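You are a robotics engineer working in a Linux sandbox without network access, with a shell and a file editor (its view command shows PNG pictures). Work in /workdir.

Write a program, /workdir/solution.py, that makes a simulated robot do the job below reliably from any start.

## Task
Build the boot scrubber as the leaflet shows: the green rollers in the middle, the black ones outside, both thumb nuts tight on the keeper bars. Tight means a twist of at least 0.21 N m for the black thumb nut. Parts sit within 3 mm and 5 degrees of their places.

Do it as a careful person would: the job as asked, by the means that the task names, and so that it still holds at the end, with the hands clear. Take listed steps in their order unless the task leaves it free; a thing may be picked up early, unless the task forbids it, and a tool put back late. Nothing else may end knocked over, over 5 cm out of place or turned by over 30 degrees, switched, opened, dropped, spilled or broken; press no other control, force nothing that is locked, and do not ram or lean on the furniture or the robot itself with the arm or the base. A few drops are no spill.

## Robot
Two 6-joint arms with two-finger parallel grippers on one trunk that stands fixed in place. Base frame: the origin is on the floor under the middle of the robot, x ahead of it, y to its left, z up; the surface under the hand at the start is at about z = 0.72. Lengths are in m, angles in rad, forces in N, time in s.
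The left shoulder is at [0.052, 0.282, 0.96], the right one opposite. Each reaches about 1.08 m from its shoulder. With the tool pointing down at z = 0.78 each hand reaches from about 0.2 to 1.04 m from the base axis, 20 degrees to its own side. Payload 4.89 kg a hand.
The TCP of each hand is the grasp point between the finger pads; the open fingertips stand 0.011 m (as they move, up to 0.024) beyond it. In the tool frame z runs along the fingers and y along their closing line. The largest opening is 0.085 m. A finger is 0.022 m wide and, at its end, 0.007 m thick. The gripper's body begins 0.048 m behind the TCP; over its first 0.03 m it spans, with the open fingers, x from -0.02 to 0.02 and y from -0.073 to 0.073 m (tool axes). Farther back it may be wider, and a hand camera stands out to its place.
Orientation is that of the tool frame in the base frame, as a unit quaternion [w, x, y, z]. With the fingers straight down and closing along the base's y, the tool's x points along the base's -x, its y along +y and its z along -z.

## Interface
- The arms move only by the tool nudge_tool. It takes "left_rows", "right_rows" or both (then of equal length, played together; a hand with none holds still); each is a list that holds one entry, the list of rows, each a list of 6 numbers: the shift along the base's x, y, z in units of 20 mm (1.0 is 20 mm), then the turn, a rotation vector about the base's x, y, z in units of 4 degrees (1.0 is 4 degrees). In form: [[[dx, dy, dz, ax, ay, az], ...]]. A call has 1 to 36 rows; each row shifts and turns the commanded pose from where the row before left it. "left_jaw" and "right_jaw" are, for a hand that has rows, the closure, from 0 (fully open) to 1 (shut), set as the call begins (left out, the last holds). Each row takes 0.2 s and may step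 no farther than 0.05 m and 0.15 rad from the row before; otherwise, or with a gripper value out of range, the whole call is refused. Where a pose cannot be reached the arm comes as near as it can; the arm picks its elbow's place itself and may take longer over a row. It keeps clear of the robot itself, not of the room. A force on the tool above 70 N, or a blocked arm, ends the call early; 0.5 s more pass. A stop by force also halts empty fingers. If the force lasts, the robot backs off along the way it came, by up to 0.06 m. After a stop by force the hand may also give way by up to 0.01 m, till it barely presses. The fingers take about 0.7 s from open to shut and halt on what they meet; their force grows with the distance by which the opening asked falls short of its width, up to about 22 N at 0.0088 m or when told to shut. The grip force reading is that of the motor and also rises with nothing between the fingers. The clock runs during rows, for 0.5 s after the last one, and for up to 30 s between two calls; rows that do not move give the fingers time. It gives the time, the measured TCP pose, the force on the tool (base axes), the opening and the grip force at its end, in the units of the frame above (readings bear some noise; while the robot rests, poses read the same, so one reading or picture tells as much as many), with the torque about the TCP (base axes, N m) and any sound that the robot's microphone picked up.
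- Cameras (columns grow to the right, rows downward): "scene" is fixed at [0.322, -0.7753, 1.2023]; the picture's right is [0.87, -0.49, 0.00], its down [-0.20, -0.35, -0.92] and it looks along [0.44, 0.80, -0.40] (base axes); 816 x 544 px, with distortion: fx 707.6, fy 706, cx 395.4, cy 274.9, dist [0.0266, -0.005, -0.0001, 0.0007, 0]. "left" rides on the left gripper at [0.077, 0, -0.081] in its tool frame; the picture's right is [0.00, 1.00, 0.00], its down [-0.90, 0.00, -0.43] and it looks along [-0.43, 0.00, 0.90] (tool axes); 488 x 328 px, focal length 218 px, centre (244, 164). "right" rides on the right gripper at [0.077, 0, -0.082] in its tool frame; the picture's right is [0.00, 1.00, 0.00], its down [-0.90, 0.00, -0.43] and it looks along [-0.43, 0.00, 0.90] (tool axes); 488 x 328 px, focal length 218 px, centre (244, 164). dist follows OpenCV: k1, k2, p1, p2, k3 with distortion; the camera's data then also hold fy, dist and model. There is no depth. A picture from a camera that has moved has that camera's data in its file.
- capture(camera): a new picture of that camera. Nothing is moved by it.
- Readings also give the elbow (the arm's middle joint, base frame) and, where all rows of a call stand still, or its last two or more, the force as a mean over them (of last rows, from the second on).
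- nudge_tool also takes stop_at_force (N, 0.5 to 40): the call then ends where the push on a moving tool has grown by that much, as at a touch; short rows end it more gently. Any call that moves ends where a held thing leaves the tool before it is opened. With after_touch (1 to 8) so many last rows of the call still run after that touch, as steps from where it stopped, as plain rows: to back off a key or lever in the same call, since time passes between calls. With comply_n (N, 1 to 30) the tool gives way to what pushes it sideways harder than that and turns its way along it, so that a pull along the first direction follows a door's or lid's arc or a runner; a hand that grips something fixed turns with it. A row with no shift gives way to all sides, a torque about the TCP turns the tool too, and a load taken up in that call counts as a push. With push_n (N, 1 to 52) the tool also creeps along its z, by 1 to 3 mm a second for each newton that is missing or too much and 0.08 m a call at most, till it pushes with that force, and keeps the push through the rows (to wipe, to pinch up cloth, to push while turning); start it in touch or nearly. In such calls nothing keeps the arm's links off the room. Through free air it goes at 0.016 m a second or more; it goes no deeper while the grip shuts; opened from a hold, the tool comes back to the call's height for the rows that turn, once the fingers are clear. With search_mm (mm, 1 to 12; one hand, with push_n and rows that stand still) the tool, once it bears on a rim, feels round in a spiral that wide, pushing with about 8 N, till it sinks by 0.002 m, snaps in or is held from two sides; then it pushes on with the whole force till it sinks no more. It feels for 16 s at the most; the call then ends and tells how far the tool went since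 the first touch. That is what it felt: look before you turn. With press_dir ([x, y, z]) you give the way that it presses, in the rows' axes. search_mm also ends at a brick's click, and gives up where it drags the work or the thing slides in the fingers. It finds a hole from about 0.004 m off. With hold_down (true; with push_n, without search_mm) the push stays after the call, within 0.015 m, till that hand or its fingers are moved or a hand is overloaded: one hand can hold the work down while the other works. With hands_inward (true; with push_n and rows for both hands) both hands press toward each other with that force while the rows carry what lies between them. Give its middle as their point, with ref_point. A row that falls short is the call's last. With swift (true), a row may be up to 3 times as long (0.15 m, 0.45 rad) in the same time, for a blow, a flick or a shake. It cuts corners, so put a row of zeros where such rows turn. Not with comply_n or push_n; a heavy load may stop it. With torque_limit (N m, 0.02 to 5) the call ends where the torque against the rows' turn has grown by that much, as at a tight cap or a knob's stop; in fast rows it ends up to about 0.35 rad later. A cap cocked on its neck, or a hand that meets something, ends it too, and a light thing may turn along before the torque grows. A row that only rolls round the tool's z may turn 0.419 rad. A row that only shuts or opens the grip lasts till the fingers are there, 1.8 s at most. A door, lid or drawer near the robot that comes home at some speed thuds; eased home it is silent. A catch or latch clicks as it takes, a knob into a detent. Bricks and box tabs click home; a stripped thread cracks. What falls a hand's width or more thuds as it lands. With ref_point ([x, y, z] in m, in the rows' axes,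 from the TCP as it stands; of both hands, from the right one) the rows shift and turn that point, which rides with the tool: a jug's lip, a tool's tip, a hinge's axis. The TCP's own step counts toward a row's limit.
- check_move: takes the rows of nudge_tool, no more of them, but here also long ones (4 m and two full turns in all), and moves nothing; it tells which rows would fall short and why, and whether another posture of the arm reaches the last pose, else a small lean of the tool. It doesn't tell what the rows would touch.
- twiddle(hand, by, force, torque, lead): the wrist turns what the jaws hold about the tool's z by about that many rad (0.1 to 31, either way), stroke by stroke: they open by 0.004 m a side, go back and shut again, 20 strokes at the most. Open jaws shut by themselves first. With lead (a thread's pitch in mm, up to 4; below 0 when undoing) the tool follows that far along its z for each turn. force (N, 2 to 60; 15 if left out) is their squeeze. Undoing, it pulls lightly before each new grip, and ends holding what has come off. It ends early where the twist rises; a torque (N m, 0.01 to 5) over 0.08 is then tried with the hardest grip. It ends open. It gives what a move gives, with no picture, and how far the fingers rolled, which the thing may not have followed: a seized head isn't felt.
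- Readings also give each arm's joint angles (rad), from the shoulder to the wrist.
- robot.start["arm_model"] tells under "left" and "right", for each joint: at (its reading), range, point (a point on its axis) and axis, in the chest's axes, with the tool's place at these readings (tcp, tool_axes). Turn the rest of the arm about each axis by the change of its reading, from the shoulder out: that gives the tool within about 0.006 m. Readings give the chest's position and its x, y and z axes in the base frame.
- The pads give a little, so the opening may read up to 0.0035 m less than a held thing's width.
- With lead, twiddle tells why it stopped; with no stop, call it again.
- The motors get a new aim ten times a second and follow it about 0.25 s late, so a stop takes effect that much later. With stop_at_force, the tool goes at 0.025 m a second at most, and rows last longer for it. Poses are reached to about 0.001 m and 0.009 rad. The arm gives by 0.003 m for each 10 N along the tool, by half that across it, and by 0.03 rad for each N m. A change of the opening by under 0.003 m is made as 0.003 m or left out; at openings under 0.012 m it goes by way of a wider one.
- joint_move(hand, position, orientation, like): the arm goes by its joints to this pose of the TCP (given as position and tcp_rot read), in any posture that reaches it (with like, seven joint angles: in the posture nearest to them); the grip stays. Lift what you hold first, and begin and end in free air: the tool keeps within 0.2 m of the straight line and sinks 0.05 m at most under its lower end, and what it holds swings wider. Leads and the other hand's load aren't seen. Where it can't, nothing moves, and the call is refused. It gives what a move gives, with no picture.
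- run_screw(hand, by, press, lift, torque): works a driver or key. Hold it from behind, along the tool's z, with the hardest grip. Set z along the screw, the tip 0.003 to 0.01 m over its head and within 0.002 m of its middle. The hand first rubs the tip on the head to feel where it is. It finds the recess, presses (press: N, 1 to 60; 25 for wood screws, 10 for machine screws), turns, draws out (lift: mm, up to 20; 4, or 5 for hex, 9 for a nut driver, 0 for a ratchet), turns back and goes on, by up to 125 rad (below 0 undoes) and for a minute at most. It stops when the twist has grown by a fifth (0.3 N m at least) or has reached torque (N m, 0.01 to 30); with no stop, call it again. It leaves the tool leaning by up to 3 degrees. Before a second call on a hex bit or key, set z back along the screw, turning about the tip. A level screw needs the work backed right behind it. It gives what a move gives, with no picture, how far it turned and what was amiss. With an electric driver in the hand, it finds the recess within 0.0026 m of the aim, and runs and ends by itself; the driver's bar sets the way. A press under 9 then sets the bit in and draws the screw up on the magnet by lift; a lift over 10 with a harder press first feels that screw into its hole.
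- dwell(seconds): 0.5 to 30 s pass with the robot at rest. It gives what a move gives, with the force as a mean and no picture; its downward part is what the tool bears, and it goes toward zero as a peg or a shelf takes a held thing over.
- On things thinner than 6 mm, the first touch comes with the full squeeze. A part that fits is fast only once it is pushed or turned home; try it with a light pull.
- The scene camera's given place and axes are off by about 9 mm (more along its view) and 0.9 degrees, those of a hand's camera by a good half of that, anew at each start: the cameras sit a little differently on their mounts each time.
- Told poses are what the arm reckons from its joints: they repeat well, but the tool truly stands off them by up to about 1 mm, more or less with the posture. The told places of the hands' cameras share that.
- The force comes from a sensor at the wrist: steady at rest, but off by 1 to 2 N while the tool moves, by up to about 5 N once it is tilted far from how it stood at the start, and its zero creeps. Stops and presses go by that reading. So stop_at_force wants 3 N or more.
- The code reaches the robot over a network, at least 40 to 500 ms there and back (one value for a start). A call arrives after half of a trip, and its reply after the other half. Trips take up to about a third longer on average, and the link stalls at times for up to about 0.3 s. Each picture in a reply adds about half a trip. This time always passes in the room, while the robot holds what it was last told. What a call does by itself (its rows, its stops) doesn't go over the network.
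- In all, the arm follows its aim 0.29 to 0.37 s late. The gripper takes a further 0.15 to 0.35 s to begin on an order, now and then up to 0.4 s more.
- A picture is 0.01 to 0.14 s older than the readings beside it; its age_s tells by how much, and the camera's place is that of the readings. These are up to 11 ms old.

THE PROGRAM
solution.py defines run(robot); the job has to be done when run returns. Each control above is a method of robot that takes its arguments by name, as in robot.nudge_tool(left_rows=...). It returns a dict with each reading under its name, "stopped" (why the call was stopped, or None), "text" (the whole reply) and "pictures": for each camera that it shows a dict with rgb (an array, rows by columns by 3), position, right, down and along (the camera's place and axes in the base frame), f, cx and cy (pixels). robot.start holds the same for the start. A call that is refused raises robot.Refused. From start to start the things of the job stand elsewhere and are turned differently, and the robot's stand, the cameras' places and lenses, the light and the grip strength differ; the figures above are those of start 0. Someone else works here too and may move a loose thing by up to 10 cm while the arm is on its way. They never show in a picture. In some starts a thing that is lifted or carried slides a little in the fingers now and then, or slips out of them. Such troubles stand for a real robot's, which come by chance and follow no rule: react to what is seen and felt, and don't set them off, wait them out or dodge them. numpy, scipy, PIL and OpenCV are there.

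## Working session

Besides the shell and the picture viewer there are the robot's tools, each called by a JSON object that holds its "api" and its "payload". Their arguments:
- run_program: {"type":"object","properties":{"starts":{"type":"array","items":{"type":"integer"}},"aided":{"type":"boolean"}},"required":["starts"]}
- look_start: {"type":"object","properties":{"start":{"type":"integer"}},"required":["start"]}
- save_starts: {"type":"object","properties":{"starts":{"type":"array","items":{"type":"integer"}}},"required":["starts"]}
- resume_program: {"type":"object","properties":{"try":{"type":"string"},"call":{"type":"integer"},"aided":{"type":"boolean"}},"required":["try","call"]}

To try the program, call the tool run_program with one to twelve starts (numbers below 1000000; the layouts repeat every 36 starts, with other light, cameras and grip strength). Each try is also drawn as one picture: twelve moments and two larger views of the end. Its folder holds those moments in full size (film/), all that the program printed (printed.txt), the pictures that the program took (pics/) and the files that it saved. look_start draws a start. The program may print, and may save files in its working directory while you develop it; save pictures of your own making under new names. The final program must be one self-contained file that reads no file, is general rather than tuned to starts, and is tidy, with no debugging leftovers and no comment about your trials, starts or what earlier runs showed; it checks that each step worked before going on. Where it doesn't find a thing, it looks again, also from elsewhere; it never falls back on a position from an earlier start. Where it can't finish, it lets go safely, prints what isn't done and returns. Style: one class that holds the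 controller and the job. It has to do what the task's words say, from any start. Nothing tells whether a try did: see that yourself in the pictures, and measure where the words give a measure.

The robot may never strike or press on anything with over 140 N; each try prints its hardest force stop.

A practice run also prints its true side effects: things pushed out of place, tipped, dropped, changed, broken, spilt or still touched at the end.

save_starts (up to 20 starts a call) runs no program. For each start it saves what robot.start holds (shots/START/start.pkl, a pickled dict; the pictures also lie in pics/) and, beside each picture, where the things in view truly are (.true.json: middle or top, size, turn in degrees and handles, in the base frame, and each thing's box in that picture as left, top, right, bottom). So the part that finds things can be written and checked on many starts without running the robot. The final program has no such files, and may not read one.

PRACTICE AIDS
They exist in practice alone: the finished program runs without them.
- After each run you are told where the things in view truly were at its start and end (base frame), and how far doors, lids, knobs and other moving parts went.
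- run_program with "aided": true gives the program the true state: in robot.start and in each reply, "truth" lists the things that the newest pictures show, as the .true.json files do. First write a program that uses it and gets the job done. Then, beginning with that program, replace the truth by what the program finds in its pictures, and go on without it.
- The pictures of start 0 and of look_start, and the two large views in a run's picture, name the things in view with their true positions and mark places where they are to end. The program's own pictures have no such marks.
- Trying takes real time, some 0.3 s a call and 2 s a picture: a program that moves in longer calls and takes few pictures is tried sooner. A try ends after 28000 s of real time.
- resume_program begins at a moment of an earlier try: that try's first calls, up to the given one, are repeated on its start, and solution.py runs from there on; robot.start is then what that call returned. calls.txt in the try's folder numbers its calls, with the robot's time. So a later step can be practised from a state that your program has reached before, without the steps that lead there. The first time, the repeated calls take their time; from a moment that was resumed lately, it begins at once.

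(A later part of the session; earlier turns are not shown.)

```bash
cd /workdir && sed -n 1,400p src/d_job.py
```

```text
# ----------------------------------------------------------------------------- the job

PARKED = {"right": shift(0.45, -0.31, 1.03) @ DOWN, "left": shift(0.45, 0.31, 1.03) @ DOWN}
BENCH_AREA = (-0.21, 0.35, -0.61, 0.61)
FRAME_AREA = (-0.2, 0.2, -0.3, 0.3)         # where a part may lie on top of other things
THREAD_LENGTH = 6 * MM          # that a nut runs down, after sliding onto its stud
MOST_STEPS = 30
TRIAL_TWISTS = (0.28, 0.28, 0.25, 0.23)     # N m; a nut is tight from 0.21 on


class ScrubberBuilder:
    """Controls the robot and takes it through the leaflet's steps."""

    def __init__(self, robot):
        self.robot = robot
        self.state = robot.start
        chest = np.array(self.state["chest position"])
        self.arms = {h: arm_geometry(self.state["arm_model"][h], chest) for h in HANDS}
        self.told_mounts = {h: inv(self.tool(h)) @ self.told_camera(self.state["pictures"][h])
                            for h in HANDS}
        self.mounts = dict(self.told_mounts)    # the cameras' poses in the tools' axes
        self.woods = {h: np.array([170.0, 142.0, 115.0]) for h in HANDS}
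        self.kit = None
        self.kits = {}                          # the kit's pose as each calibrated hand has it
        self.hand = None                        # the one at work; the other is parked
        self.held = None
        self.loose = []
        self.leaflet = None
        self.cloth = []
        self.fitted = set()
        self.twists = {}                        # that the tightened nuts have borne

    # ---- readings and plain moves

    def tool(self, hand=None):
        hand = hand or self.hand
        w, x, y, z = self.state[hand + "_tcp_rot"]
        pose = shift(*self.state[hand + "_position"])
        pose[:3, :3] = Rotation.from_quat([x, y, z, w]).as_matrix()
        return pose

    def opening(self, hand=None):
        return self.state[(hand or self.hand) + "_gripper_width"]

    def play(self, rows, opening=None, **options):
        """Plays rows on the working hand and returns why they were stopped, if they were."""
        if opening is not None:
            options[self.hand + "_jaw"] = float(np.clip(1 - opening / FULL_OPENING, 0, 1))
        for first in range(0, len(rows), 36):
            options[self.hand + "_rows"] = [np.asarray(rows[first:first + 36], float).tolist()]
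            self.state = self.robot.nudge_tool(**options)
            self.check_hold()
            if self.state["stopped"]:
                return self.state["stopped"]
        return None

    def move(self, goal, step=0.035, turn_step=0.12, **options):
        poses = way(self.arms[self.hand], self.tool(), goal, step, turn_step)
        rows = [np.r_[(b[:3, 3] - a[:3, 3]) / 0.02,
                      cv2.Rodrigues(b[:3, :3] @ a[:3, :3].T)[0].ravel() / (4 * DEG)]
                for a, b in zip(poses, poses[1:])]
        return self.play(rows, **options)

    def go(self, goal, **options):
        """A move through free air, which has to arrive."""
        stopped = self.move(goal, **options)
        if stopped or norm(self.tool()[:3, 3] - goal[:3, 3]) > 8 * MM:
            raise Trouble(f"the {self.hand} hand did not arrive: {stopped}")

    def go_exactly(self, goal):
        for _ in range(4):
            miss = inv(self.tool()) @ goal
            if norm(miss[:3, 3]) < 0.35 * MM and norm(cv2.Rodrigues(miss[:3, :3])[0]) < 0.004:
                return
            self.go(goal, step=0.015)

    def set_opening(self, opening):
        self.play([np.zeros(6)], opening)

    def check_hold(self):
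        if self.held and (self.opening() < self.held.width - 5 * MM
                          or "left the tool" in (self.state["stopped"] or "")):
            kind, self.held = self.held.kind, None
            raise Trouble(f"the {kind} slipped out of the fingers")

    # ---- keeping clear

    def obstacles(self, but=None):
        """Two lists of (pose, solids): what things lie on, and everything else."""
        others = [(self.kit, FRAME + CLEATS + CRADLES + WALLS + self.cloth),
                  (self.kit @ shift(0.19, 0, -0.012) @ turn(y=LEAFLET_LEAN)
                   if self.leaflet is None else self.leaflet, [LEAFLET])]
        others += [(self.kit @ PLACES[name][1], KINDS[PLACES[name][0]].solids)
                   for name in self.fitted]
        others += [(part.pose, KINDS[part.kind].solids) for part in self.loose if part is not but]
        return [(self.kit, [BOARD, BENCH])], others

    def reach_cost(self, hand, tool):
        stand = posture(self.arms[hand], tool)
        if stand.spare < 14 * MM or abs(stand.roll) > 2.8:
            return math.inf
        lean = math.acos(np.clip(-tool[2, 2], -1, 1))
        return ((lean / (20 * DEG)) ** 2 + max(0, 2 - stand.spare / 0.02)
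                + 0.2 * abs(stand.roll) + 3 * max(0, abs(stand.roll) - 2.3))

    def room_cost(self, hand, option, obstacles, wanted):
        """What it costs that hand and arm have less than the wanted room around them."""
        ground, others = obstacles
        links = posture(self.arms[hand], option.tool).links
        if clearance(ground + others, links, LINK_RADII) < 0:
            return math.inf
        points = moved(option.tool, hand_skin(round(option.opening / MM)))
        gaps = np.array([clearance(ground, points) * 1.5, clearance(others, points)])
        if gaps.min() < wanted / 4 - 2 * MM:
            return math.inf
        return 8 * (np.maximum(1 - gaps / wanted, 0) ** 2).sum()

    def cheapest(self, hand, options, obstacles, wanted=4 * MM, limit=math.inf):
        """The option with the least cost, once reach and room are counted in."""
        best = NO_OPTION._replace(cost=limit)
        rated = [o._replace(cost=o.cost + self.reach_cost(hand, o.tool)) for o in options
                 if o.tool[2, 2] < -0.45 and o.cost < limit]
        for option in sorted(rated, key=lambda o: o.cost):
            if option.cost >= best.cost:
                break
            cost = option.cost + self.room_cost(hand, option, obstacles, wanted)
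            if cost < best.cost:
                best = option._replace(cost=cost)
        return best if best.tool is not None else NO_OPTION

    def travel(self, goal, opening=None):
        """Goes to a pose by the lowest route that keeps hand, arm and load clear."""
        arm, start = self.arms[self.hand], self.tool()
        ground, others = self.obstacles()
        points = [hand_skin(round(width / MM)) for width in {self.opening(), opening or 0} if width]
        if self.held:
            points += [moved(self.held.pose, skin(body, 12 * MM))
                       for body in KINDS[self.held.kind].solids]
        points = np.vstack(points or [hand_skin(0)])

        def room(pose):
            stand = posture(arm, pose)
            return min(clearance(ground + others, moved(pose, points)), stand.spare * 4,
                       clearance(others, stand.links, LINK_RADII) + 15 * MM, 15 * MM)

        def raised(pose, height):
            return shift(z=max(0, self.kit[2, 3] + height - pose[2, 3])) @ pose

        enough = min(room(start), room(goal)) - 1 * MM
        best = (-math.inf, None)
        for height in (0, 0.10, 0.125, 0.16, 0.21, 0.28):
            stops = [start, raised(start, height), raised(goal, height), goal]
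            legs = [(a, b) for a, b in zip(stops, stops[1:]) if not np.allclose(a, b)]
            least = min((room(pose) for a, b in legs for pose in way(arm, a, b, 0.015, 0.12)),
                        default=enough)
            if least > best[0]:
                best = (least, legs)
            if least >= enough:
                break
        if best[0] < min(enough, 0) - 2 * MM:
            raise Trouble(f"no clear way for the {self.hand} hand")
        for _, stop in best[1]:
            self.go(stop, opening=opening, step=0.025 if self.held else 0.035)

    def use(self, hand):
        """Sets this hand to work, after parking the other one."""
        if hand != self.hand:
            for other in HANDS:
                if other != hand and norm((self.tool(other) - PARKED[other])[:3, 3]) > 0.02:
                    self.hand = other
                    self.travel(PARKED[other], FULL_OPENING)
            self.hand = hand
        self.kit = self.kits.get(hand, self.kit)

    def withdraw(self, length):
        """Draws the tool straight back."""
        self.move(self.tool() @ shift(z=-length), step=0.012)

    # ---- pictures

    @staticmethod
    def told_camera(picture):
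        pose = shift(*picture["position"])
        axes = np.array([picture["right"], picture["down"], picture["along"]]).T
        pose[:3, :3] = Rotation.from_matrix(axes).as_matrix()
        return pose

    def make_view(self, hand, picture):
        tool = self.told_camera(picture) @ inv(self.told_mounts[hand])
        tool[:3, 3] = self.state[hand + "_position"]
        view = SimpleNamespace(
            rgb=cv2.GaussianBlur(np.asarray(picture["rgb"], np.float32), (0, 0), 0.7) + 4,
            tool=tool, camera=tool @ self.mounts[hand], focal=picture["f"],
            centre=np.array([picture["cx"], picture["cy"]]) - 0.5)
        hidden = cover(view, tool, finger_solids(self.opening(hand)) + [KNUCKLES],
                       3 if hand in self.kits else 14)
        if self.leaflet is not None:
            hidden |= cover(view, self.leaflet, [LEAFLET_PRINT])
        view.free = (~hidden).astype(np.float32)
        if self.kit is not None:
            wood = is_wood(view.rgb) & cover(view, self.kit, [BOARD]) & ~hidden
            if wood.sum() > 1500:
                self.woods[hand] = np.median(view.rgb[wood], axis=0)
        view.features, view.masks = colour_maps(view.rgb, self.woods[hand])
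        return view

    def look(self, hand=None):
        hand = hand or self.hand
        self.state = self.robot.dwell(seconds=0.5)
        return self.make_view(hand, self.robot.capture(camera=hand)["pictures"][hand])

    def viewpoints(self, hand, target, slants, span, yaws, angles):
        """Tool poses from which the camera sees the target from `span` away, one for each
        slant (a horizontal vector, in radians off straight down), and their cost. The target
        shows at one of `angles` off the tool's z. Far targets are seen from nearer the arm."""
        outward = (target - self.arms[hand].shoulder) * (1, 1, 0)
        obstacles = self.obstacles()
        best = (math.inf, None)
        for extra in np.arange(0, 41, 8) * DEG:
            chosen = []
            for slant in slants:
                slant = slant + outward / norm(outward) * extra
                sight = turn(*np.cross(slant, UP))[:3, :3] @ -UP
                options = []
                for yaw, angle in itertools.product(yaws, angles):
                    level = turn(z=yaw) @ DOWN
                    ray = level[:3, :3] @ (-math.sin(angle * DEG), 0, math.cos(angle * DEG))
                    tool = turn(*swing(ray, sight)) @ level
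                    tool[:3, 3] = target - span * sight - tool[:3, :3] @ self.mounts[hand][:3, 3]
                    options.append(Option(0, tool, FULL_OPENING))
                chosen.append(self.cheapest(hand, options, obstacles, 25 * MM))
            cost = np.mean([option.cost for option in chosen]) + extra / (8 * DEG)
            if cost < best[0]:
                best = (cost, [option.tool for option in chosen])
        return best

    def look_at(self, target, slants, span, yaws, angles=(0, 14, 27), hands=None):
        """Pictures of a target, taken by the hand that is best placed for them."""
        plans = [(self.viewpoints(hand, target, slants, span, yaws, angles), hand)
                 for hand in hands or self.kits]
        (_, tools), hand = min(plans, key=lambda plan: plan[0][0] + 0.7 * (plan[1] != self.hand))
        views = []
        for tool in tools or []:
            self.use(hand)
            self.travel(tool, FULL_OPENING)
            views.append(self.look())
        return views

    def look_closely(self, kind, pose):
        """Pictures of a part from several sides; a long part lies across them."""
        along = (self.kit if kind == "thumb nut" else pose)[:3, 0]
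        yaw = math.atan2(along[1], along[0])
        if kind == "thumb nut":
            azimuths, slant, span, yaws = (0, 120, 240), 20, 0.17, range(0, 360, 45)
        else:
            azimuths, slant, span, yaws = (90, 270), 13, 0.22, (90, 270)
        slants = [turn(z=yaw + a * DEG)[:3, 0] * slant * DEG for a in azimuths]
        views = self.look_at(pose[:3, 3], slants, span, [yaw + a * DEG for a in yaws])
        if not views:
            raise Trouble(f"no hand can look at the {kind}")
        return views

    # ---- finding the kit

    def spot_kit(self, views):
        """The rough pose of the board, from the wood around the grey frame."""
        cell, origin = 5 * MM, shift(0.2, -0.8, BENCH_Z + BOARD_THICKNESS)
        chart = plan_view(views, [is_wood(view.rgb).astype(np.float32) for view in views],
                          origin, (220, 340), cell)
        patches = [(-0.19, 0.17, -0.41, 0.41, -0.5), (-0.155, 0.135, -0.375, 0.375, 1.0),
                   (-0.11, 0.11, -0.25, 0.25, 0.0), (-0.1, 0.1, -0.1, 0.1, -0.5)]
        for pose, _ in matches(chart, origin, patches, np.arange(-70, 71, 2) * DEG, 0.9, cell):
            return pose
        return None

    def find_kit(self):
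        views = [self.make_view(hand, self.state["pictures"][hand]) for hand in HANDS]
        self.kit = self.spot_kit(views)
        for yaw in (0, 50, -50):
            for hand in HANDS:
                if self.kit is None:
                    self.hand = hand
                    here = self.tool()[:3, 3]
                    self.go(shift(here[0], here[1], 1.18) @ turn(z=yaw * DEG) @ DOWN)
                    views.append(self.look())
                    self.kit = self.spot_kit(views)
        self.hand = None
        if self.kit is None:
            raise Trouble("the kit's board is not to be seen")

    def calibrate(self, hand):
        """Finds the kit's pose, and how the hand's camera sits, from views of the frame."""
        ahead, left = self.kit[:3, 0], self.kit[:3, 1]
        yaw = math.atan2(ahead[1], ahead[0])
        near = -1 if hand == "right" else 1
        stations = [(0, 0, 14 * ahead, 0.27), (0, 90, 14 * left, 0.24), (0, 0, 34 * ahead, 0.22),
                    (-0.09 * near, 0, 14 * ahead, 0.19), (0, -90, -14 * left, 0.24),
                    (0, 90 * -near, 34 * -near * left, 0.22), (0.09 * near, 0, 14 * ahead, 0.19)]
        if self.viewpoints(hand, self.kit[:3, 3], [14 * DEG * ahead], 0.27, [yaw], [14])[0] > 8:
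            return
        views = [view for y, spin, slant, span in stations for view in self.look_at(
            moved(self.kit, (0, y, 0.02)), [slant * DEG], span, [yaw + spin * DEG], [14], [hand])]

        def kit(change):
            return self.kit @ shift(*change[6:9]) @ turn(z=change[9])

        sights = [(view, FRAME_MARKS, lambda c, view=view: inv(view.camera @ nudge(c)) @ kit(c))
                  for view in views]
        spread = [4 * MM] * 3 + [0.5 * DEG] * 3 + [6 * MM, 6 * MM, 1 * MM, 1.5 * DEG]
        fit = max((fit_edges(sights, spread, (reach, reach, 8, 5, 3, 2, 2))
                   for reach in (10, 16, 22)), key=lambda fit: fit.match)
        self.debug("calib", hand, fit=fit, views=views)
        if len(views) > 3 and fit.match > 0.6:
            self.mounts[hand] = self.mounts[hand] @ nudge(fit.change)
            self.kit = self.kits[hand] = kit(fit.change)

    def frame_marks(self):
        """What shows of the frame, with the bars that are on it."""
        marks = list(FLOOR_MARKS)
        for s, name in zip(SIDES, ("right keeper bar", "left keeper bar")):
            marks += fitted_bar_marks(s) if name in self.fitted else wall_marks(s)
        return marks

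    def follow_kit(self, views, marks):
        """Corrects the kit's pose by what these views show of its marks."""
        for name in self.fitted:
            kind, place = PLACES[name]
            if kind != "keeper bar":
                views = [masked(view, cover(view, self.kit @ place, KINDS[kind].solids[:1], 3))
                         for view in views]
        pose, fit = fit_pose(views, marks, self.kit, (1, 1, 0.5, 0, 0, 0.15))
        self.debug("follow", fit=fit, views=views, marks=marks, pose=pose)
        if fit.match > 0.45:
            self.kit = self.kits[self.hand] = pose
        return fit.match > 0.45

    # ---- finding the parts

    def chart(self, views, colour, height, area=BENCH_AREA):
        """A map of an area at this height above the board, and the map's origin."""
        x0, x1, y0, y1 = area
        origin = self.kit @ shift(x0, y0, height)
        shape = round((x1 - x0) / CELL), round((y1 - y0) / CELL)
        return plan_view(views, [view.masks[colour] for view in views], origin, shape), origin

    def find_bystanders(self, views):
        """Finds the leaflet, whose pictures look like parts, and any cloth on the bench."""
        chart, origin = self.chart(views, "white", -BOARD_THICKNESS)
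        chart[:170] = np.minimum(chart[:170], 0)
        patches = [(-0.03, 0.014, -0.24, 0.24, -1.0), (0, 0.014, -0.21, 0.21, 1.0)]
        for foot, score in matches(chart, origin, patches, np.arange(-24, 25) * DEG, 0.8):
            self.leaflet = foot @ turn(y=LEAFLET_LEAN)
            self.debug("leaflet", pose=foot, score=score)
            break
        chart, origin = self.chart(views, "blue", 0.01)
        blue = cv2.morphologyEx(np.uint8(chart > 0), cv2.MORPH_OPEN, np.ones((5, 5), np.uint8))
        self.cloth = []
        for column, row, columns, rows, area in cv2.connectedComponentsWithStats(blue)[2][1:]:
            if area > 500:
                x, y = ((inv(self.kit) @ origin)[:2, 3] + (row * CELL, column * CELL)) / MM
                x1, y1 = x + rows * CELL / MM, y + columns * CELL / MM
                self.cloth += [solid((x + inset, x1 - inset), (y + inset, y1 - inset), (-12, top))
                               for inset, top in ((15, 25), (32, 140))]

    def spot_parts(self, views):
        """The loose parts that these views show, the long ones first."""
        if self.leaflet is not None:
            views = [masked(view, cover(view, self.leaflet, [LEAFLET_PRINT])) for view in views]
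        known = [(PLACES[name][0], self.kit @ PLACES[name][1]) for name in self.fitted]
        parts = []
        for name, kind in KINDS.items():
            alike = [(pose, KINDS[other].solids) for other, pose
                     in known + [(part.kind, part.pose) for part in parts]
                     if KINDS[other].colour == kind.colour]
            rest = views
            for pose, solids in alike:
                rest = [masked(view, cover(view, pose, solids, 3)) for view in rest]
            x, y = np.array(kind.outline) / 2
            patches = [(-x - 0.008, x + 0.008, -y - 0.008, y + 0.008, -0.5), (-x, x, -y, y, 1.0)]
            angles = np.arange(0, 180, 4 if x > y else 45) * DEG
            found = []
            for rise, area in ((0, BENCH_AREA), (0.025, FRAME_AREA), (0.05, FRAME_AREA)):
                chart, origin = self.chart(rest, kind.colour, kind.height + rise, area)
                found += [(score - 2 * rise, rise, pose) for pose, score
                          in itertools.islice(matches(chart, origin, patches, angles, 0.6), 4)]
            for score, rise, pose in found:
                if not any(other > score and level != rise and norm((rival - pose)[:2, 3]) < 0.05
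                           for other, level, rival in found):
                    better, fit = fit_pose(views, kind.marks, pose, (5, 5, 8, 0, 4, 3),
                                           (8, 6, 4, 3, 2))
                    parts.append(SimpleNamespace(kind=name, score=score, match=fit.match,
                                                 pose=better if fit.match > 0.35 else pose))
        return parts

    def survey(self):
        """Looks over the bench from above and lists the loose parts."""
        ahead = self.kit[:3, 0]
        yaw = math.atan2(ahead[1], ahead[0])
        views = []
        for s in sorted(SIDES, reverse=self.hand == "left"):
```

```bash
cd /workdir && sed -n 400,800p src/d_job.py
```

```text
        for s in sorted(SIDES, reverse=self.hand == "left"):
            for x, y, slant, span in ((0, 0.29, 15, 0.44), (0.12, 0.17, 12, 0.37)):
                views += self.look_at(moved(self.kit, (x, s * y, 0)), [slant * DEG * ahead], span,
                                      [yaw], [15])
        if self.leaflet is None:
            self.find_bystanders(views)
        self.loose = self.spot_parts(views)
        self.debug("survey", views=views)

    def inspect(self, part):
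        """Looks closely at a listed part and its neighbours. Returns it as measured, or None
        if it is not there."""
        for _ in range(3):
            kind, aim = part.kind, part.pose[:3, 3]
            views = self.look_closely(kind, part.pose)
            near = [p for p in self.spot_parts(views) if norm(p.pose[:3, 3] - aim) < 0.13]
            self.loose = near + [p for p in self.loose if norm(p.pose[:3, 3] - aim) > 0.12]
            alike = [p for p in near if p.kind == kind]
            if not alike:
                return None
            part = max(alike, key=lambda p: p.score - 4 * norm(p.pose[:3, 3] - aim))
            if norm((part.pose[:3, 3] - aim)[:2]) < 30 * MM:
                break
        level = shift(*part.pose[:3, 3]) @ turn(z=math.atan2(part.pose[1, 0], part.pose[0, 0]))
        spread = (4, 4, 5, 15, 15, 0) if kind == "thumb nut" else (6, 4, 5, 15, 4, 3)
        pose, fit = best_fit(views, KINDS[kind].marks, level @ attitudes(kind), spread)
        part.pose = tidied(kind, pose, self.kit[:3, 0])
        share = colour_share(views, KINDS[kind], part.pose)
        self.debug("inspect", kind, fit=fit, share=share, pose=part.pose, views=views, level=level)
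        if fit.match > 0.4 and share > 0.5:
            return part
        self.loose = [p for p in self.loose if p is not part]
        return None

    def search(self, kind):
        """Looks for a kind of part from many places, until it shows."""
        ahead = self.kit[:3, 0]
        yaws = math.atan2(ahead[1], ahead[0]) + np.arange(-90, 91, 45) * DEG
        for y, x in itertools.product((0, -0.2, 0.2, -0.42, 0.42), (0.12, -0.08)):
            views = self.look_at(moved(self.kit, (x, y, 0)), [0 * ahead], 0.3, yaws, [14])
            for part in self.spot_parts(views) if views else []:
                if part.kind == kind:
                    part = self.inspect(part)
                    if part:
                        return part
        return None

    def find(self, kind):
        """A loose part of this kind, measured closely."""
        for fresh in (False, True):
            if fresh:
                self.survey()
            for _ in range(5):
                listed = [part for part in self.loose if part.kind == kind]
                if listed:
                    hand = self.tool()[:3, 3]
                    part = self.inspect(max(
                        listed, key=lambda p: min(p.score, 1.1) - 0.3 * norm(p.pose[:3, 3] - hand)))
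                    if part:
                        return part
        part = self.search(kind)
        if part is None:
            raise Trouble(f"no loose {kind} is to be seen")
        return part

    # ---- taking and putting

    def best_put(self, hand, grip, goals, obstacles, limit=math.inf):
        """The cheapest way to let go of a part at one of the goals (cost, pose, note)."""
        return self.cheapest(hand, [
            Option(cost + extra_cost, pose @ grip.pose, grip.width + extra, (pose, note))
            for cost, pose, note in goals for extra, extra_cost in ((9 * MM, 0), (5 * MM, 1))],
            obstacles, limit=limit)

    def plan(self, part, choices, goals):
        """The hand, the grip, and the tool's poses to take a part and to put it at a goal."""
        obstacles = self.obstacles(but=part)
        best = SimpleNamespace(cost=math.inf)
        turned = [part.pose @ spin for spin in spins(part.kind)]
        for grip in sorted(choices, key=lambda grip: grip.cost):
            for hand in self.kits:
                cost = grip.cost + 0.5 * (hand != self.hand)
                take = self.cheapest(hand, [
                    Option(extra_cost, pose @ grip.pose, grip.width + extra) for pose in turned
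                    for extra, extra_cost in ((16 * MM, 0), (10 * MM, 0.7), (5 * MM, 3))],
                    obstacles, limit=best.cost - cost)
                if take.tool is not None:
                    put = self.best_put(hand, grip, goals, obstacles, best.cost - cost - take.cost)
                    if put.tool is not None:
                        best = SimpleNamespace(cost=cost + take.cost + put.cost, hand=hand,
                                               grip=grip, take=take, put=put)
        return best

    def seats(self, part):
        """The open places for a part, as goals. Far slots go first, while there is room."""
        goals = []
        for name, (kind, place) in PLACES.items():
            if kind == part.kind and name not in self.fitted:
                pose = self.kit @ shift(z=THREAD_LENGTH * (kind == "thumb nut")) @ place
                cost = 3 * norm(pose[:2, 3] - part.pose[:2, 3])
                if name.startswith("near") and name.replace("near", "far") not in self.fitted:
                    cost += 6
                goals += [(cost + 20 * abs(spin[1, 2]), pose @ spin, name) for spin in spins(kind)]
        return goals

    def free_spots(self, kind, origin, but=None):
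        """The resting spots that have room for a part, as goals."""
        _, others = self.obstacles(but)
        points = np.vstack([skin(body, 10 * MM) for body in KINDS[kind].solids[:1]])
        goals = []
        for cost, spot in resting_spots(kind):
            pose = self.kit @ spot
            room = clearance(others, moved(pose, points))
            if room > 8 * MM:
                rolls = spins(kind) if "roller" in kind else [turn()]
                cost += 3 * norm(pose[:2, 3] - origin[:2]) + max(0, 3 - room / (12 * MM))
                goals += [(cost, pose @ roll, None) for roll in rolls]
        return goals

    def take(self, part, plan):
        """Takes a part, after a last look that it still lies where it was measured."""
        kind, tool = KINDS[part.kind], plan.take.tool
        self.use(plan.hand)
        self.travel(tool @ shift(z=-0.055), plan.take.opening)
        view = self.look()
        pose, fit = fit_pose([view], kind.marks, part.pose, (1.5, 1.5, 0.5, 0.5, 0.3, 0.5))
        share = colour_share([view], kind, pose)
        self.debug("pre", part.kind, fit=fit, share=share, pose=pose, views=[view], plan=plan)
        if fit.match < 0.3 or share < 0.5 or norm(fit.change[:3]) > 4 * MM:
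            raise Trouble(f"the {part.kind} no longer lies where it was")
        tool = pose @ inv(part.pose) @ tool
        self.go(tool @ shift(z=-0.04))
        self.move(tool, step=4 * MM, stop_at_force=6)
        if norm(self.tool()[:3, 3] - tool[:3, 3]) > 3.5 * MM:
            raise Trouble(f"the fingers met something on their way to the {part.kind}")
        self.set_opening(0)
        if abs(self.opening() - plan.grip.width) > 3.5 * MM:
            self.set_opening(plan.take.opening)
            raise Trouble(f"the fingers did not close on the {part.kind}")
        self.held = SimpleNamespace(kind=part.kind, width=plan.grip.width, pose=inv(plan.grip.pose))
        self.loose = [other for other in self.loose if other is not part]
        if self.move(shift(z=0.045) @ self.tool(), step=5 * MM, stop_at_force=15):
            self.move(tool, step=2 * MM, stop_at_force=20)
            self.let_go(plan.take.opening)
            raise Trouble(f"the {part.kind} is caught on something")

    def measure_held(self, view):
        """Corrects the held part's pose in the tool's axes. The fingers leave it only the
        freedom to slide and turn between them."""
        kind = KINDS[self.held.kind]
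        free = (4, 0.4, 0.4, 0.2, 0.2, 0.2) if kind.solids[0] is BRUSH else (4, 0.4, 2, 0.2, 2, 0.2)
        start = view.tool @ self.held.pose
        pose, fit = fit_pose([view], kind.marks, start, free)
        pivot = shift(*(inv(self.held.pose)[:3, 3]))
        slid, other = best_fit([view], kind.marks,
                               start @ pivot @ slides(self.held.kind) @ inv(pivot), free)
        self.debug("held", self.held.kind, fit=fit, pose=pose, views=[view], start=start,
                   other=other.match, slid=inv(start) @ slid)
        if other.match > fit.match + 0.25:
            pose, fit = slid, other
        if fit.match > 0.35:
            self.held.pose = inv(view.tool) @ pose
        return fit.match > 0.35

    def grip_held(self):
        return Grip(0, inv(self.held.pose), self.held.width)

    def let_go(self, opening):
        self.held = None
        self.set_opening(opening)
        self.withdraw(0.055)

    def lay_down(self, put):
        """Lays the held part on the board."""
        pose, _ = put.note
        kind = self.held.kind
        self.travel(shift(z=0.035) @ put.tool)
        self.move(shift(z=-0.006) @ put.tool, step=3 * MM, stop_at_force=4)
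        self.let_go(put.opening)
        self.loose.append(SimpleNamespace(kind=kind, pose=pose, score=2.0))

    def seat(self, put):
        """Lowers the held part into its place, lets go of it and returns the place's name."""
        goal, name = put.note
        kind, place = self.held.kind, inv(self.kit) @ goal
        entry, hover, beside = {"keeper bar": (0.03, 0.036, 0.03),
                                "thumb nut": (0.012, 0.02, -0.04)}.get(kind, (0.016, 0.04, 0.05))
        for attempt in range(4):
            tool = self.kit @ place @ inv(self.held.pose)
            aside = tool[:3, 0] * (1, 1, 0) * beside
            if kind == "keeper bar":
                aside += self.kit[:3, 1] * math.copysign(0.04, place[1, 3])
            self.travel(shift(*(aside + hover * UP)) @ tool)
            view = self.look()
            if not self.measure_held(view):
                raise Trouble(f"the {kind} is not seen as it should lie in the fingers")
            load = cover(view, view.tool @ self.held.pose, KINDS[kind].solids, 4)
            self.follow_kit([masked(view, load)], self.frame_marks() if kind != "thumb nut"
                            else [STUD_MARKS[int(place[1, 3] > 0)]])
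            tool = self.kit @ place @ inv(self.held.pose)
            if norm((tool - put.tool)[:3, 3]) > 3 * MM:
                put = self.best_put(self.hand, self.grip_held(), [(0, self.kit @ place, name)],
                                    self.obstacles())
                if put.tool is None:
                    raise Trouble(f"the {kind} has slid too far in the fingers")
            self.go(shift(z=hover) @ tool, step=0.015)
            self.go_exactly(shift(z=entry) @ tool)
            self.debug("entry", name)
            if self.insert(kind, tool, feel=attempt > 0):
                self.debug("seated", name)
                self.let_go(put.opening)
                return name
            self.go(shift(z=hover) @ self.tool(), step=0.01)
        raise Trouble(f"the {name} does not go into its place")

    def insert(self, kind, tool, feel):
        """Lowers the tool to this pose. If the part stops short, it may feel for the way in."""
        def height():
            return self.tool()[2, 3] - tool[2, 3]

        stopped = self.move(shift(z=-3 * MM) @ tool, step=1.5 * MM, stop_at_force=5)
        self.debug("insert", kind, height=height(), stopped=stopped)
        if feel and height() > 2.2 * MM:
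            self.play([np.zeros(6)] * 2, push_n=8, search_mm=4, press_dir=[0, 0, -1])
            self.debug("search", kind, height=height(), stopped=self.state["stopped"])
        return height() < 2.2 * MM

    # ---- checking and tightening

    def sits_well(self, name, views):
        """Whether the views show the part in its place, or a nut on its way down to it."""
        kind, place = PLACES[name]
        is_nut = kind == "thumb nut"
        for other in self.fitted:
            if PLACES[other][1][2, 3] > place[2, 3]:
                views = [masked(view, cover(view, self.kit @ PLACES[other][1],
                                            KINDS[PLACES[other][0]].solids, 3)) for view in views]
        for rise in (1, 0.5, 0) if is_nut and name not in self.twists else (0,):
            start = self.kit @ shift(z=rise * THREAD_LENGTH) @ place
            pose, fit = fit_pose(views, KINDS[kind].marks, start, (2, 2, 2, 2, 2, 2))
            share = colour_share(views, KINDS[kind], pose)
            angle = angle_between(pose[:3, 2 * is_nut], start[:3, 2 * is_nut])
            self.debug("sits", name, fit=fit, share=share, pose=pose, views=views, angle=angle)
            if (fit.match > 0.35 and share > 0.4 and norm(fit.change[:3]) < 2.8 * MM
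                    and angle < (5 if is_nut else 1.6) * DEG):
                return True
        return False

    def look_at_frame(self):
        ahead = math.atan2(self.kit[1, 0], self.kit[0, 0])
        slants = [turn(z=ahead + azimuth * DEG)[:3, 0] * 18 * DEG for azimuth in (0, 110, -110)]
        return self.look_at(moved(self.kit, (0, 0, 0.035)), slants, 0.25,
                            ahead + np.array([-90, 0, 90]) * DEG, [14, 22])

    def review(self):
        """Looks at the frame and strikes off the fitted parts that don't sit in their places."""
        views = self.look_at_frame()
        self.follow_kit(views, self.frame_marks())
        for name, (kind, place) in PLACES.items():
            if (name in self.fitted and not self.sits_well(name, views)
                    and not self.sits_well(name, self.look_closely(kind, self.kit @ place))):
                self.fitted.remove(name)
                self.twists.pop(name, None)
                raise Trouble(f"the {name} does not sit right")

    def tighten(self, name):
        """Runs a nut down its stud until it is felt to be tight."""
        def upright(hand):
            nut = self.kits[hand] @ PLACES[name][1] @ seating_grips("thumb nut")[0].pose
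            return min((nut @ turn(z=yaw * DEG) for yaw in range(0, 360, 30)),
                       key=lambda tool: self.reach_cost(hand, tool))

        self.use(min(self.kits, key=lambda h: self.reach_cost(h, upright(h)) + (h != self.hand)))
        tool = upright(self.hand)
        self.travel(shift(z=0.03) @ tool, 0.042)
        if self.move(shift(z=THREAD_LENGTH - 1 * MM) @ tool, step=4 * MM, stop_at_force=6):
            raise Trouble(f"the fingers met something on their way to the {name}")
        for _ in range(5):
            self.state = self.robot.twiddle(hand=self.hand, by=20, force=15, lead=1.0, torque=0.24)
            self.debug("twiddle", name, height=self.tool()[2, 3] - tool[2, 3])
            if self.state["stopped"] or self.state["fingers rolled"] < 12:
                twist = next((t for t in TRIAL_TWISTS if self.bears(t, tool)), None)
                if twist:
                    self.twists[name] = twist
                    self.withdraw(0.055)
                    return
        raise Trouble(f"the {name} does not get tight")

    def bears(self, twist, tool):
        """Whether the nut at this pose of the tool stands up to a twist, turned slowly on."""
        self.go(shift(z=1 * MM) @ tool, opening=0.042)
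        self.set_opening(0)
        stopped = self.play([[0, 0, 0, 0, 0, -0.5]] * 25, torque_limit=twist)
        self.debug("bears", twist, height=self.tool()[2, 3] - tool[2, 3])
        self.set_opening(0.042)
        return "torque grew" in (stopped or "")

    # ---- the steps

    def fit_one(self, kind):
        """Brings one part of this kind to a place, or else to where it lies handier."""
        part = self.find(kind)
        for name in PLACES:
            if (PLACES[name][0] == kind and name not in self.fitted
                    and norm((self.kit @ PLACES[name][1] - part.pose)[:3, 3]) < 9 * MM
                    and self.sits_well(name, self.look_closely(kind, part.pose))):
                self.loose = [other for other in self.loose if other is not part]
                self.fitted.add(name)
                return
        tilt = angle_between(part.pose[:3, 2], UP)
        if tilt < {"thumb nut": 9, "keeper bar": 35}.get(kind, 90) * DEG:
            plan = self.plan(part, seating_grips(kind), self.seats(part))
            if plan.cost < math.inf:
                self.take(part, plan)
                self.fitted.add(self.seat(plan.put))
                self.review()
                return
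        plan = self.plan(part, shifting_grips(kind), self.free_spots(kind, part.pose[:3, 3], part))
        if plan.cost == math.inf:
            part.score -= 0.5
            raise Trouble(f"no grip reaches the {kind}")
        self.take(part, plan)
        self.lay_down(plan.put)
        print(f"A {kind} was laid handier.")

    def free_hand(self):
        """Lays down what the working hand holds, and lifts the hand clear."""
        if self.held:
            spots = self.free_spots(self.held.kind, self.tool()[:3, 3])
            put = self.best_put(self.hand, self.grip_held(), spots, self.obstacles())
            try:
                if put.tool is not None:
                    self.lay_down(put)
            except Trouble as trouble:
                print(f"While laying a part down, {trouble}.")
        if self.held:
            self.move(shift(z=-0.3) @ self.tool(), step=5 * MM, stop_at_force=4)
            self.let_go(self.held.width + 8 * MM)
        elif self.tool()[2, 3] < self.kit[2, 3] + 0.1:
            self.withdraw(0.05)

    def left_to_do(self):
        """The nuts that wait to be tightened, and the places that wait for their parts."""
        slack = [name for name in PLACES if PLACES[name][0] == "thumb nut"
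                 and name in self.fitted and name not in self.twists]
        return slack, [name for name in PLACES if name not in self.fitted]

    def build(self):
        self.find_kit()
        for hand in HANDS:
            self.calibrate(hand)
        self.survey()
        troubled = False
        for _ in range(MOST_STEPS):
            try:
                if troubled:
                    self.review()
                    self.survey()
                troubled = False
                slack, vacant = self.left_to_do()
                if slack:
                    self.tighten(slack[0])
                    self.review()
                elif vacant:
                    self.fit_one(PLACES[vacant[0]][0])
                else:
                    return
            except (Trouble, self.robot.Refused) as trouble:
                print(f"Trying again: {trouble}.")
                troubled = True
                self.free_hand()

    def run(self):
        try:
            self.build()
            self.travel(PARKED[self.hand], FULL_OPENING)
        except (Trouble, self.robot.Refused) as trouble:
            print(f"Stopped: {trouble}.")
        slack, vacant = self.left_to_do()
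        for name in vacant:
            print(f"Not done: the {name} is not in its place.")
        for name in slack:
            print(f"Not done: the {name} is not tight.")
        if not slack and not vacant:
            print(f"Built; both thumb nuts bore {min(self.twists.values())} N m.")

    def debug(self, *args, **kwargs):
        pass


def run(robot):
    ScrubberBuilder(robot).run()
```

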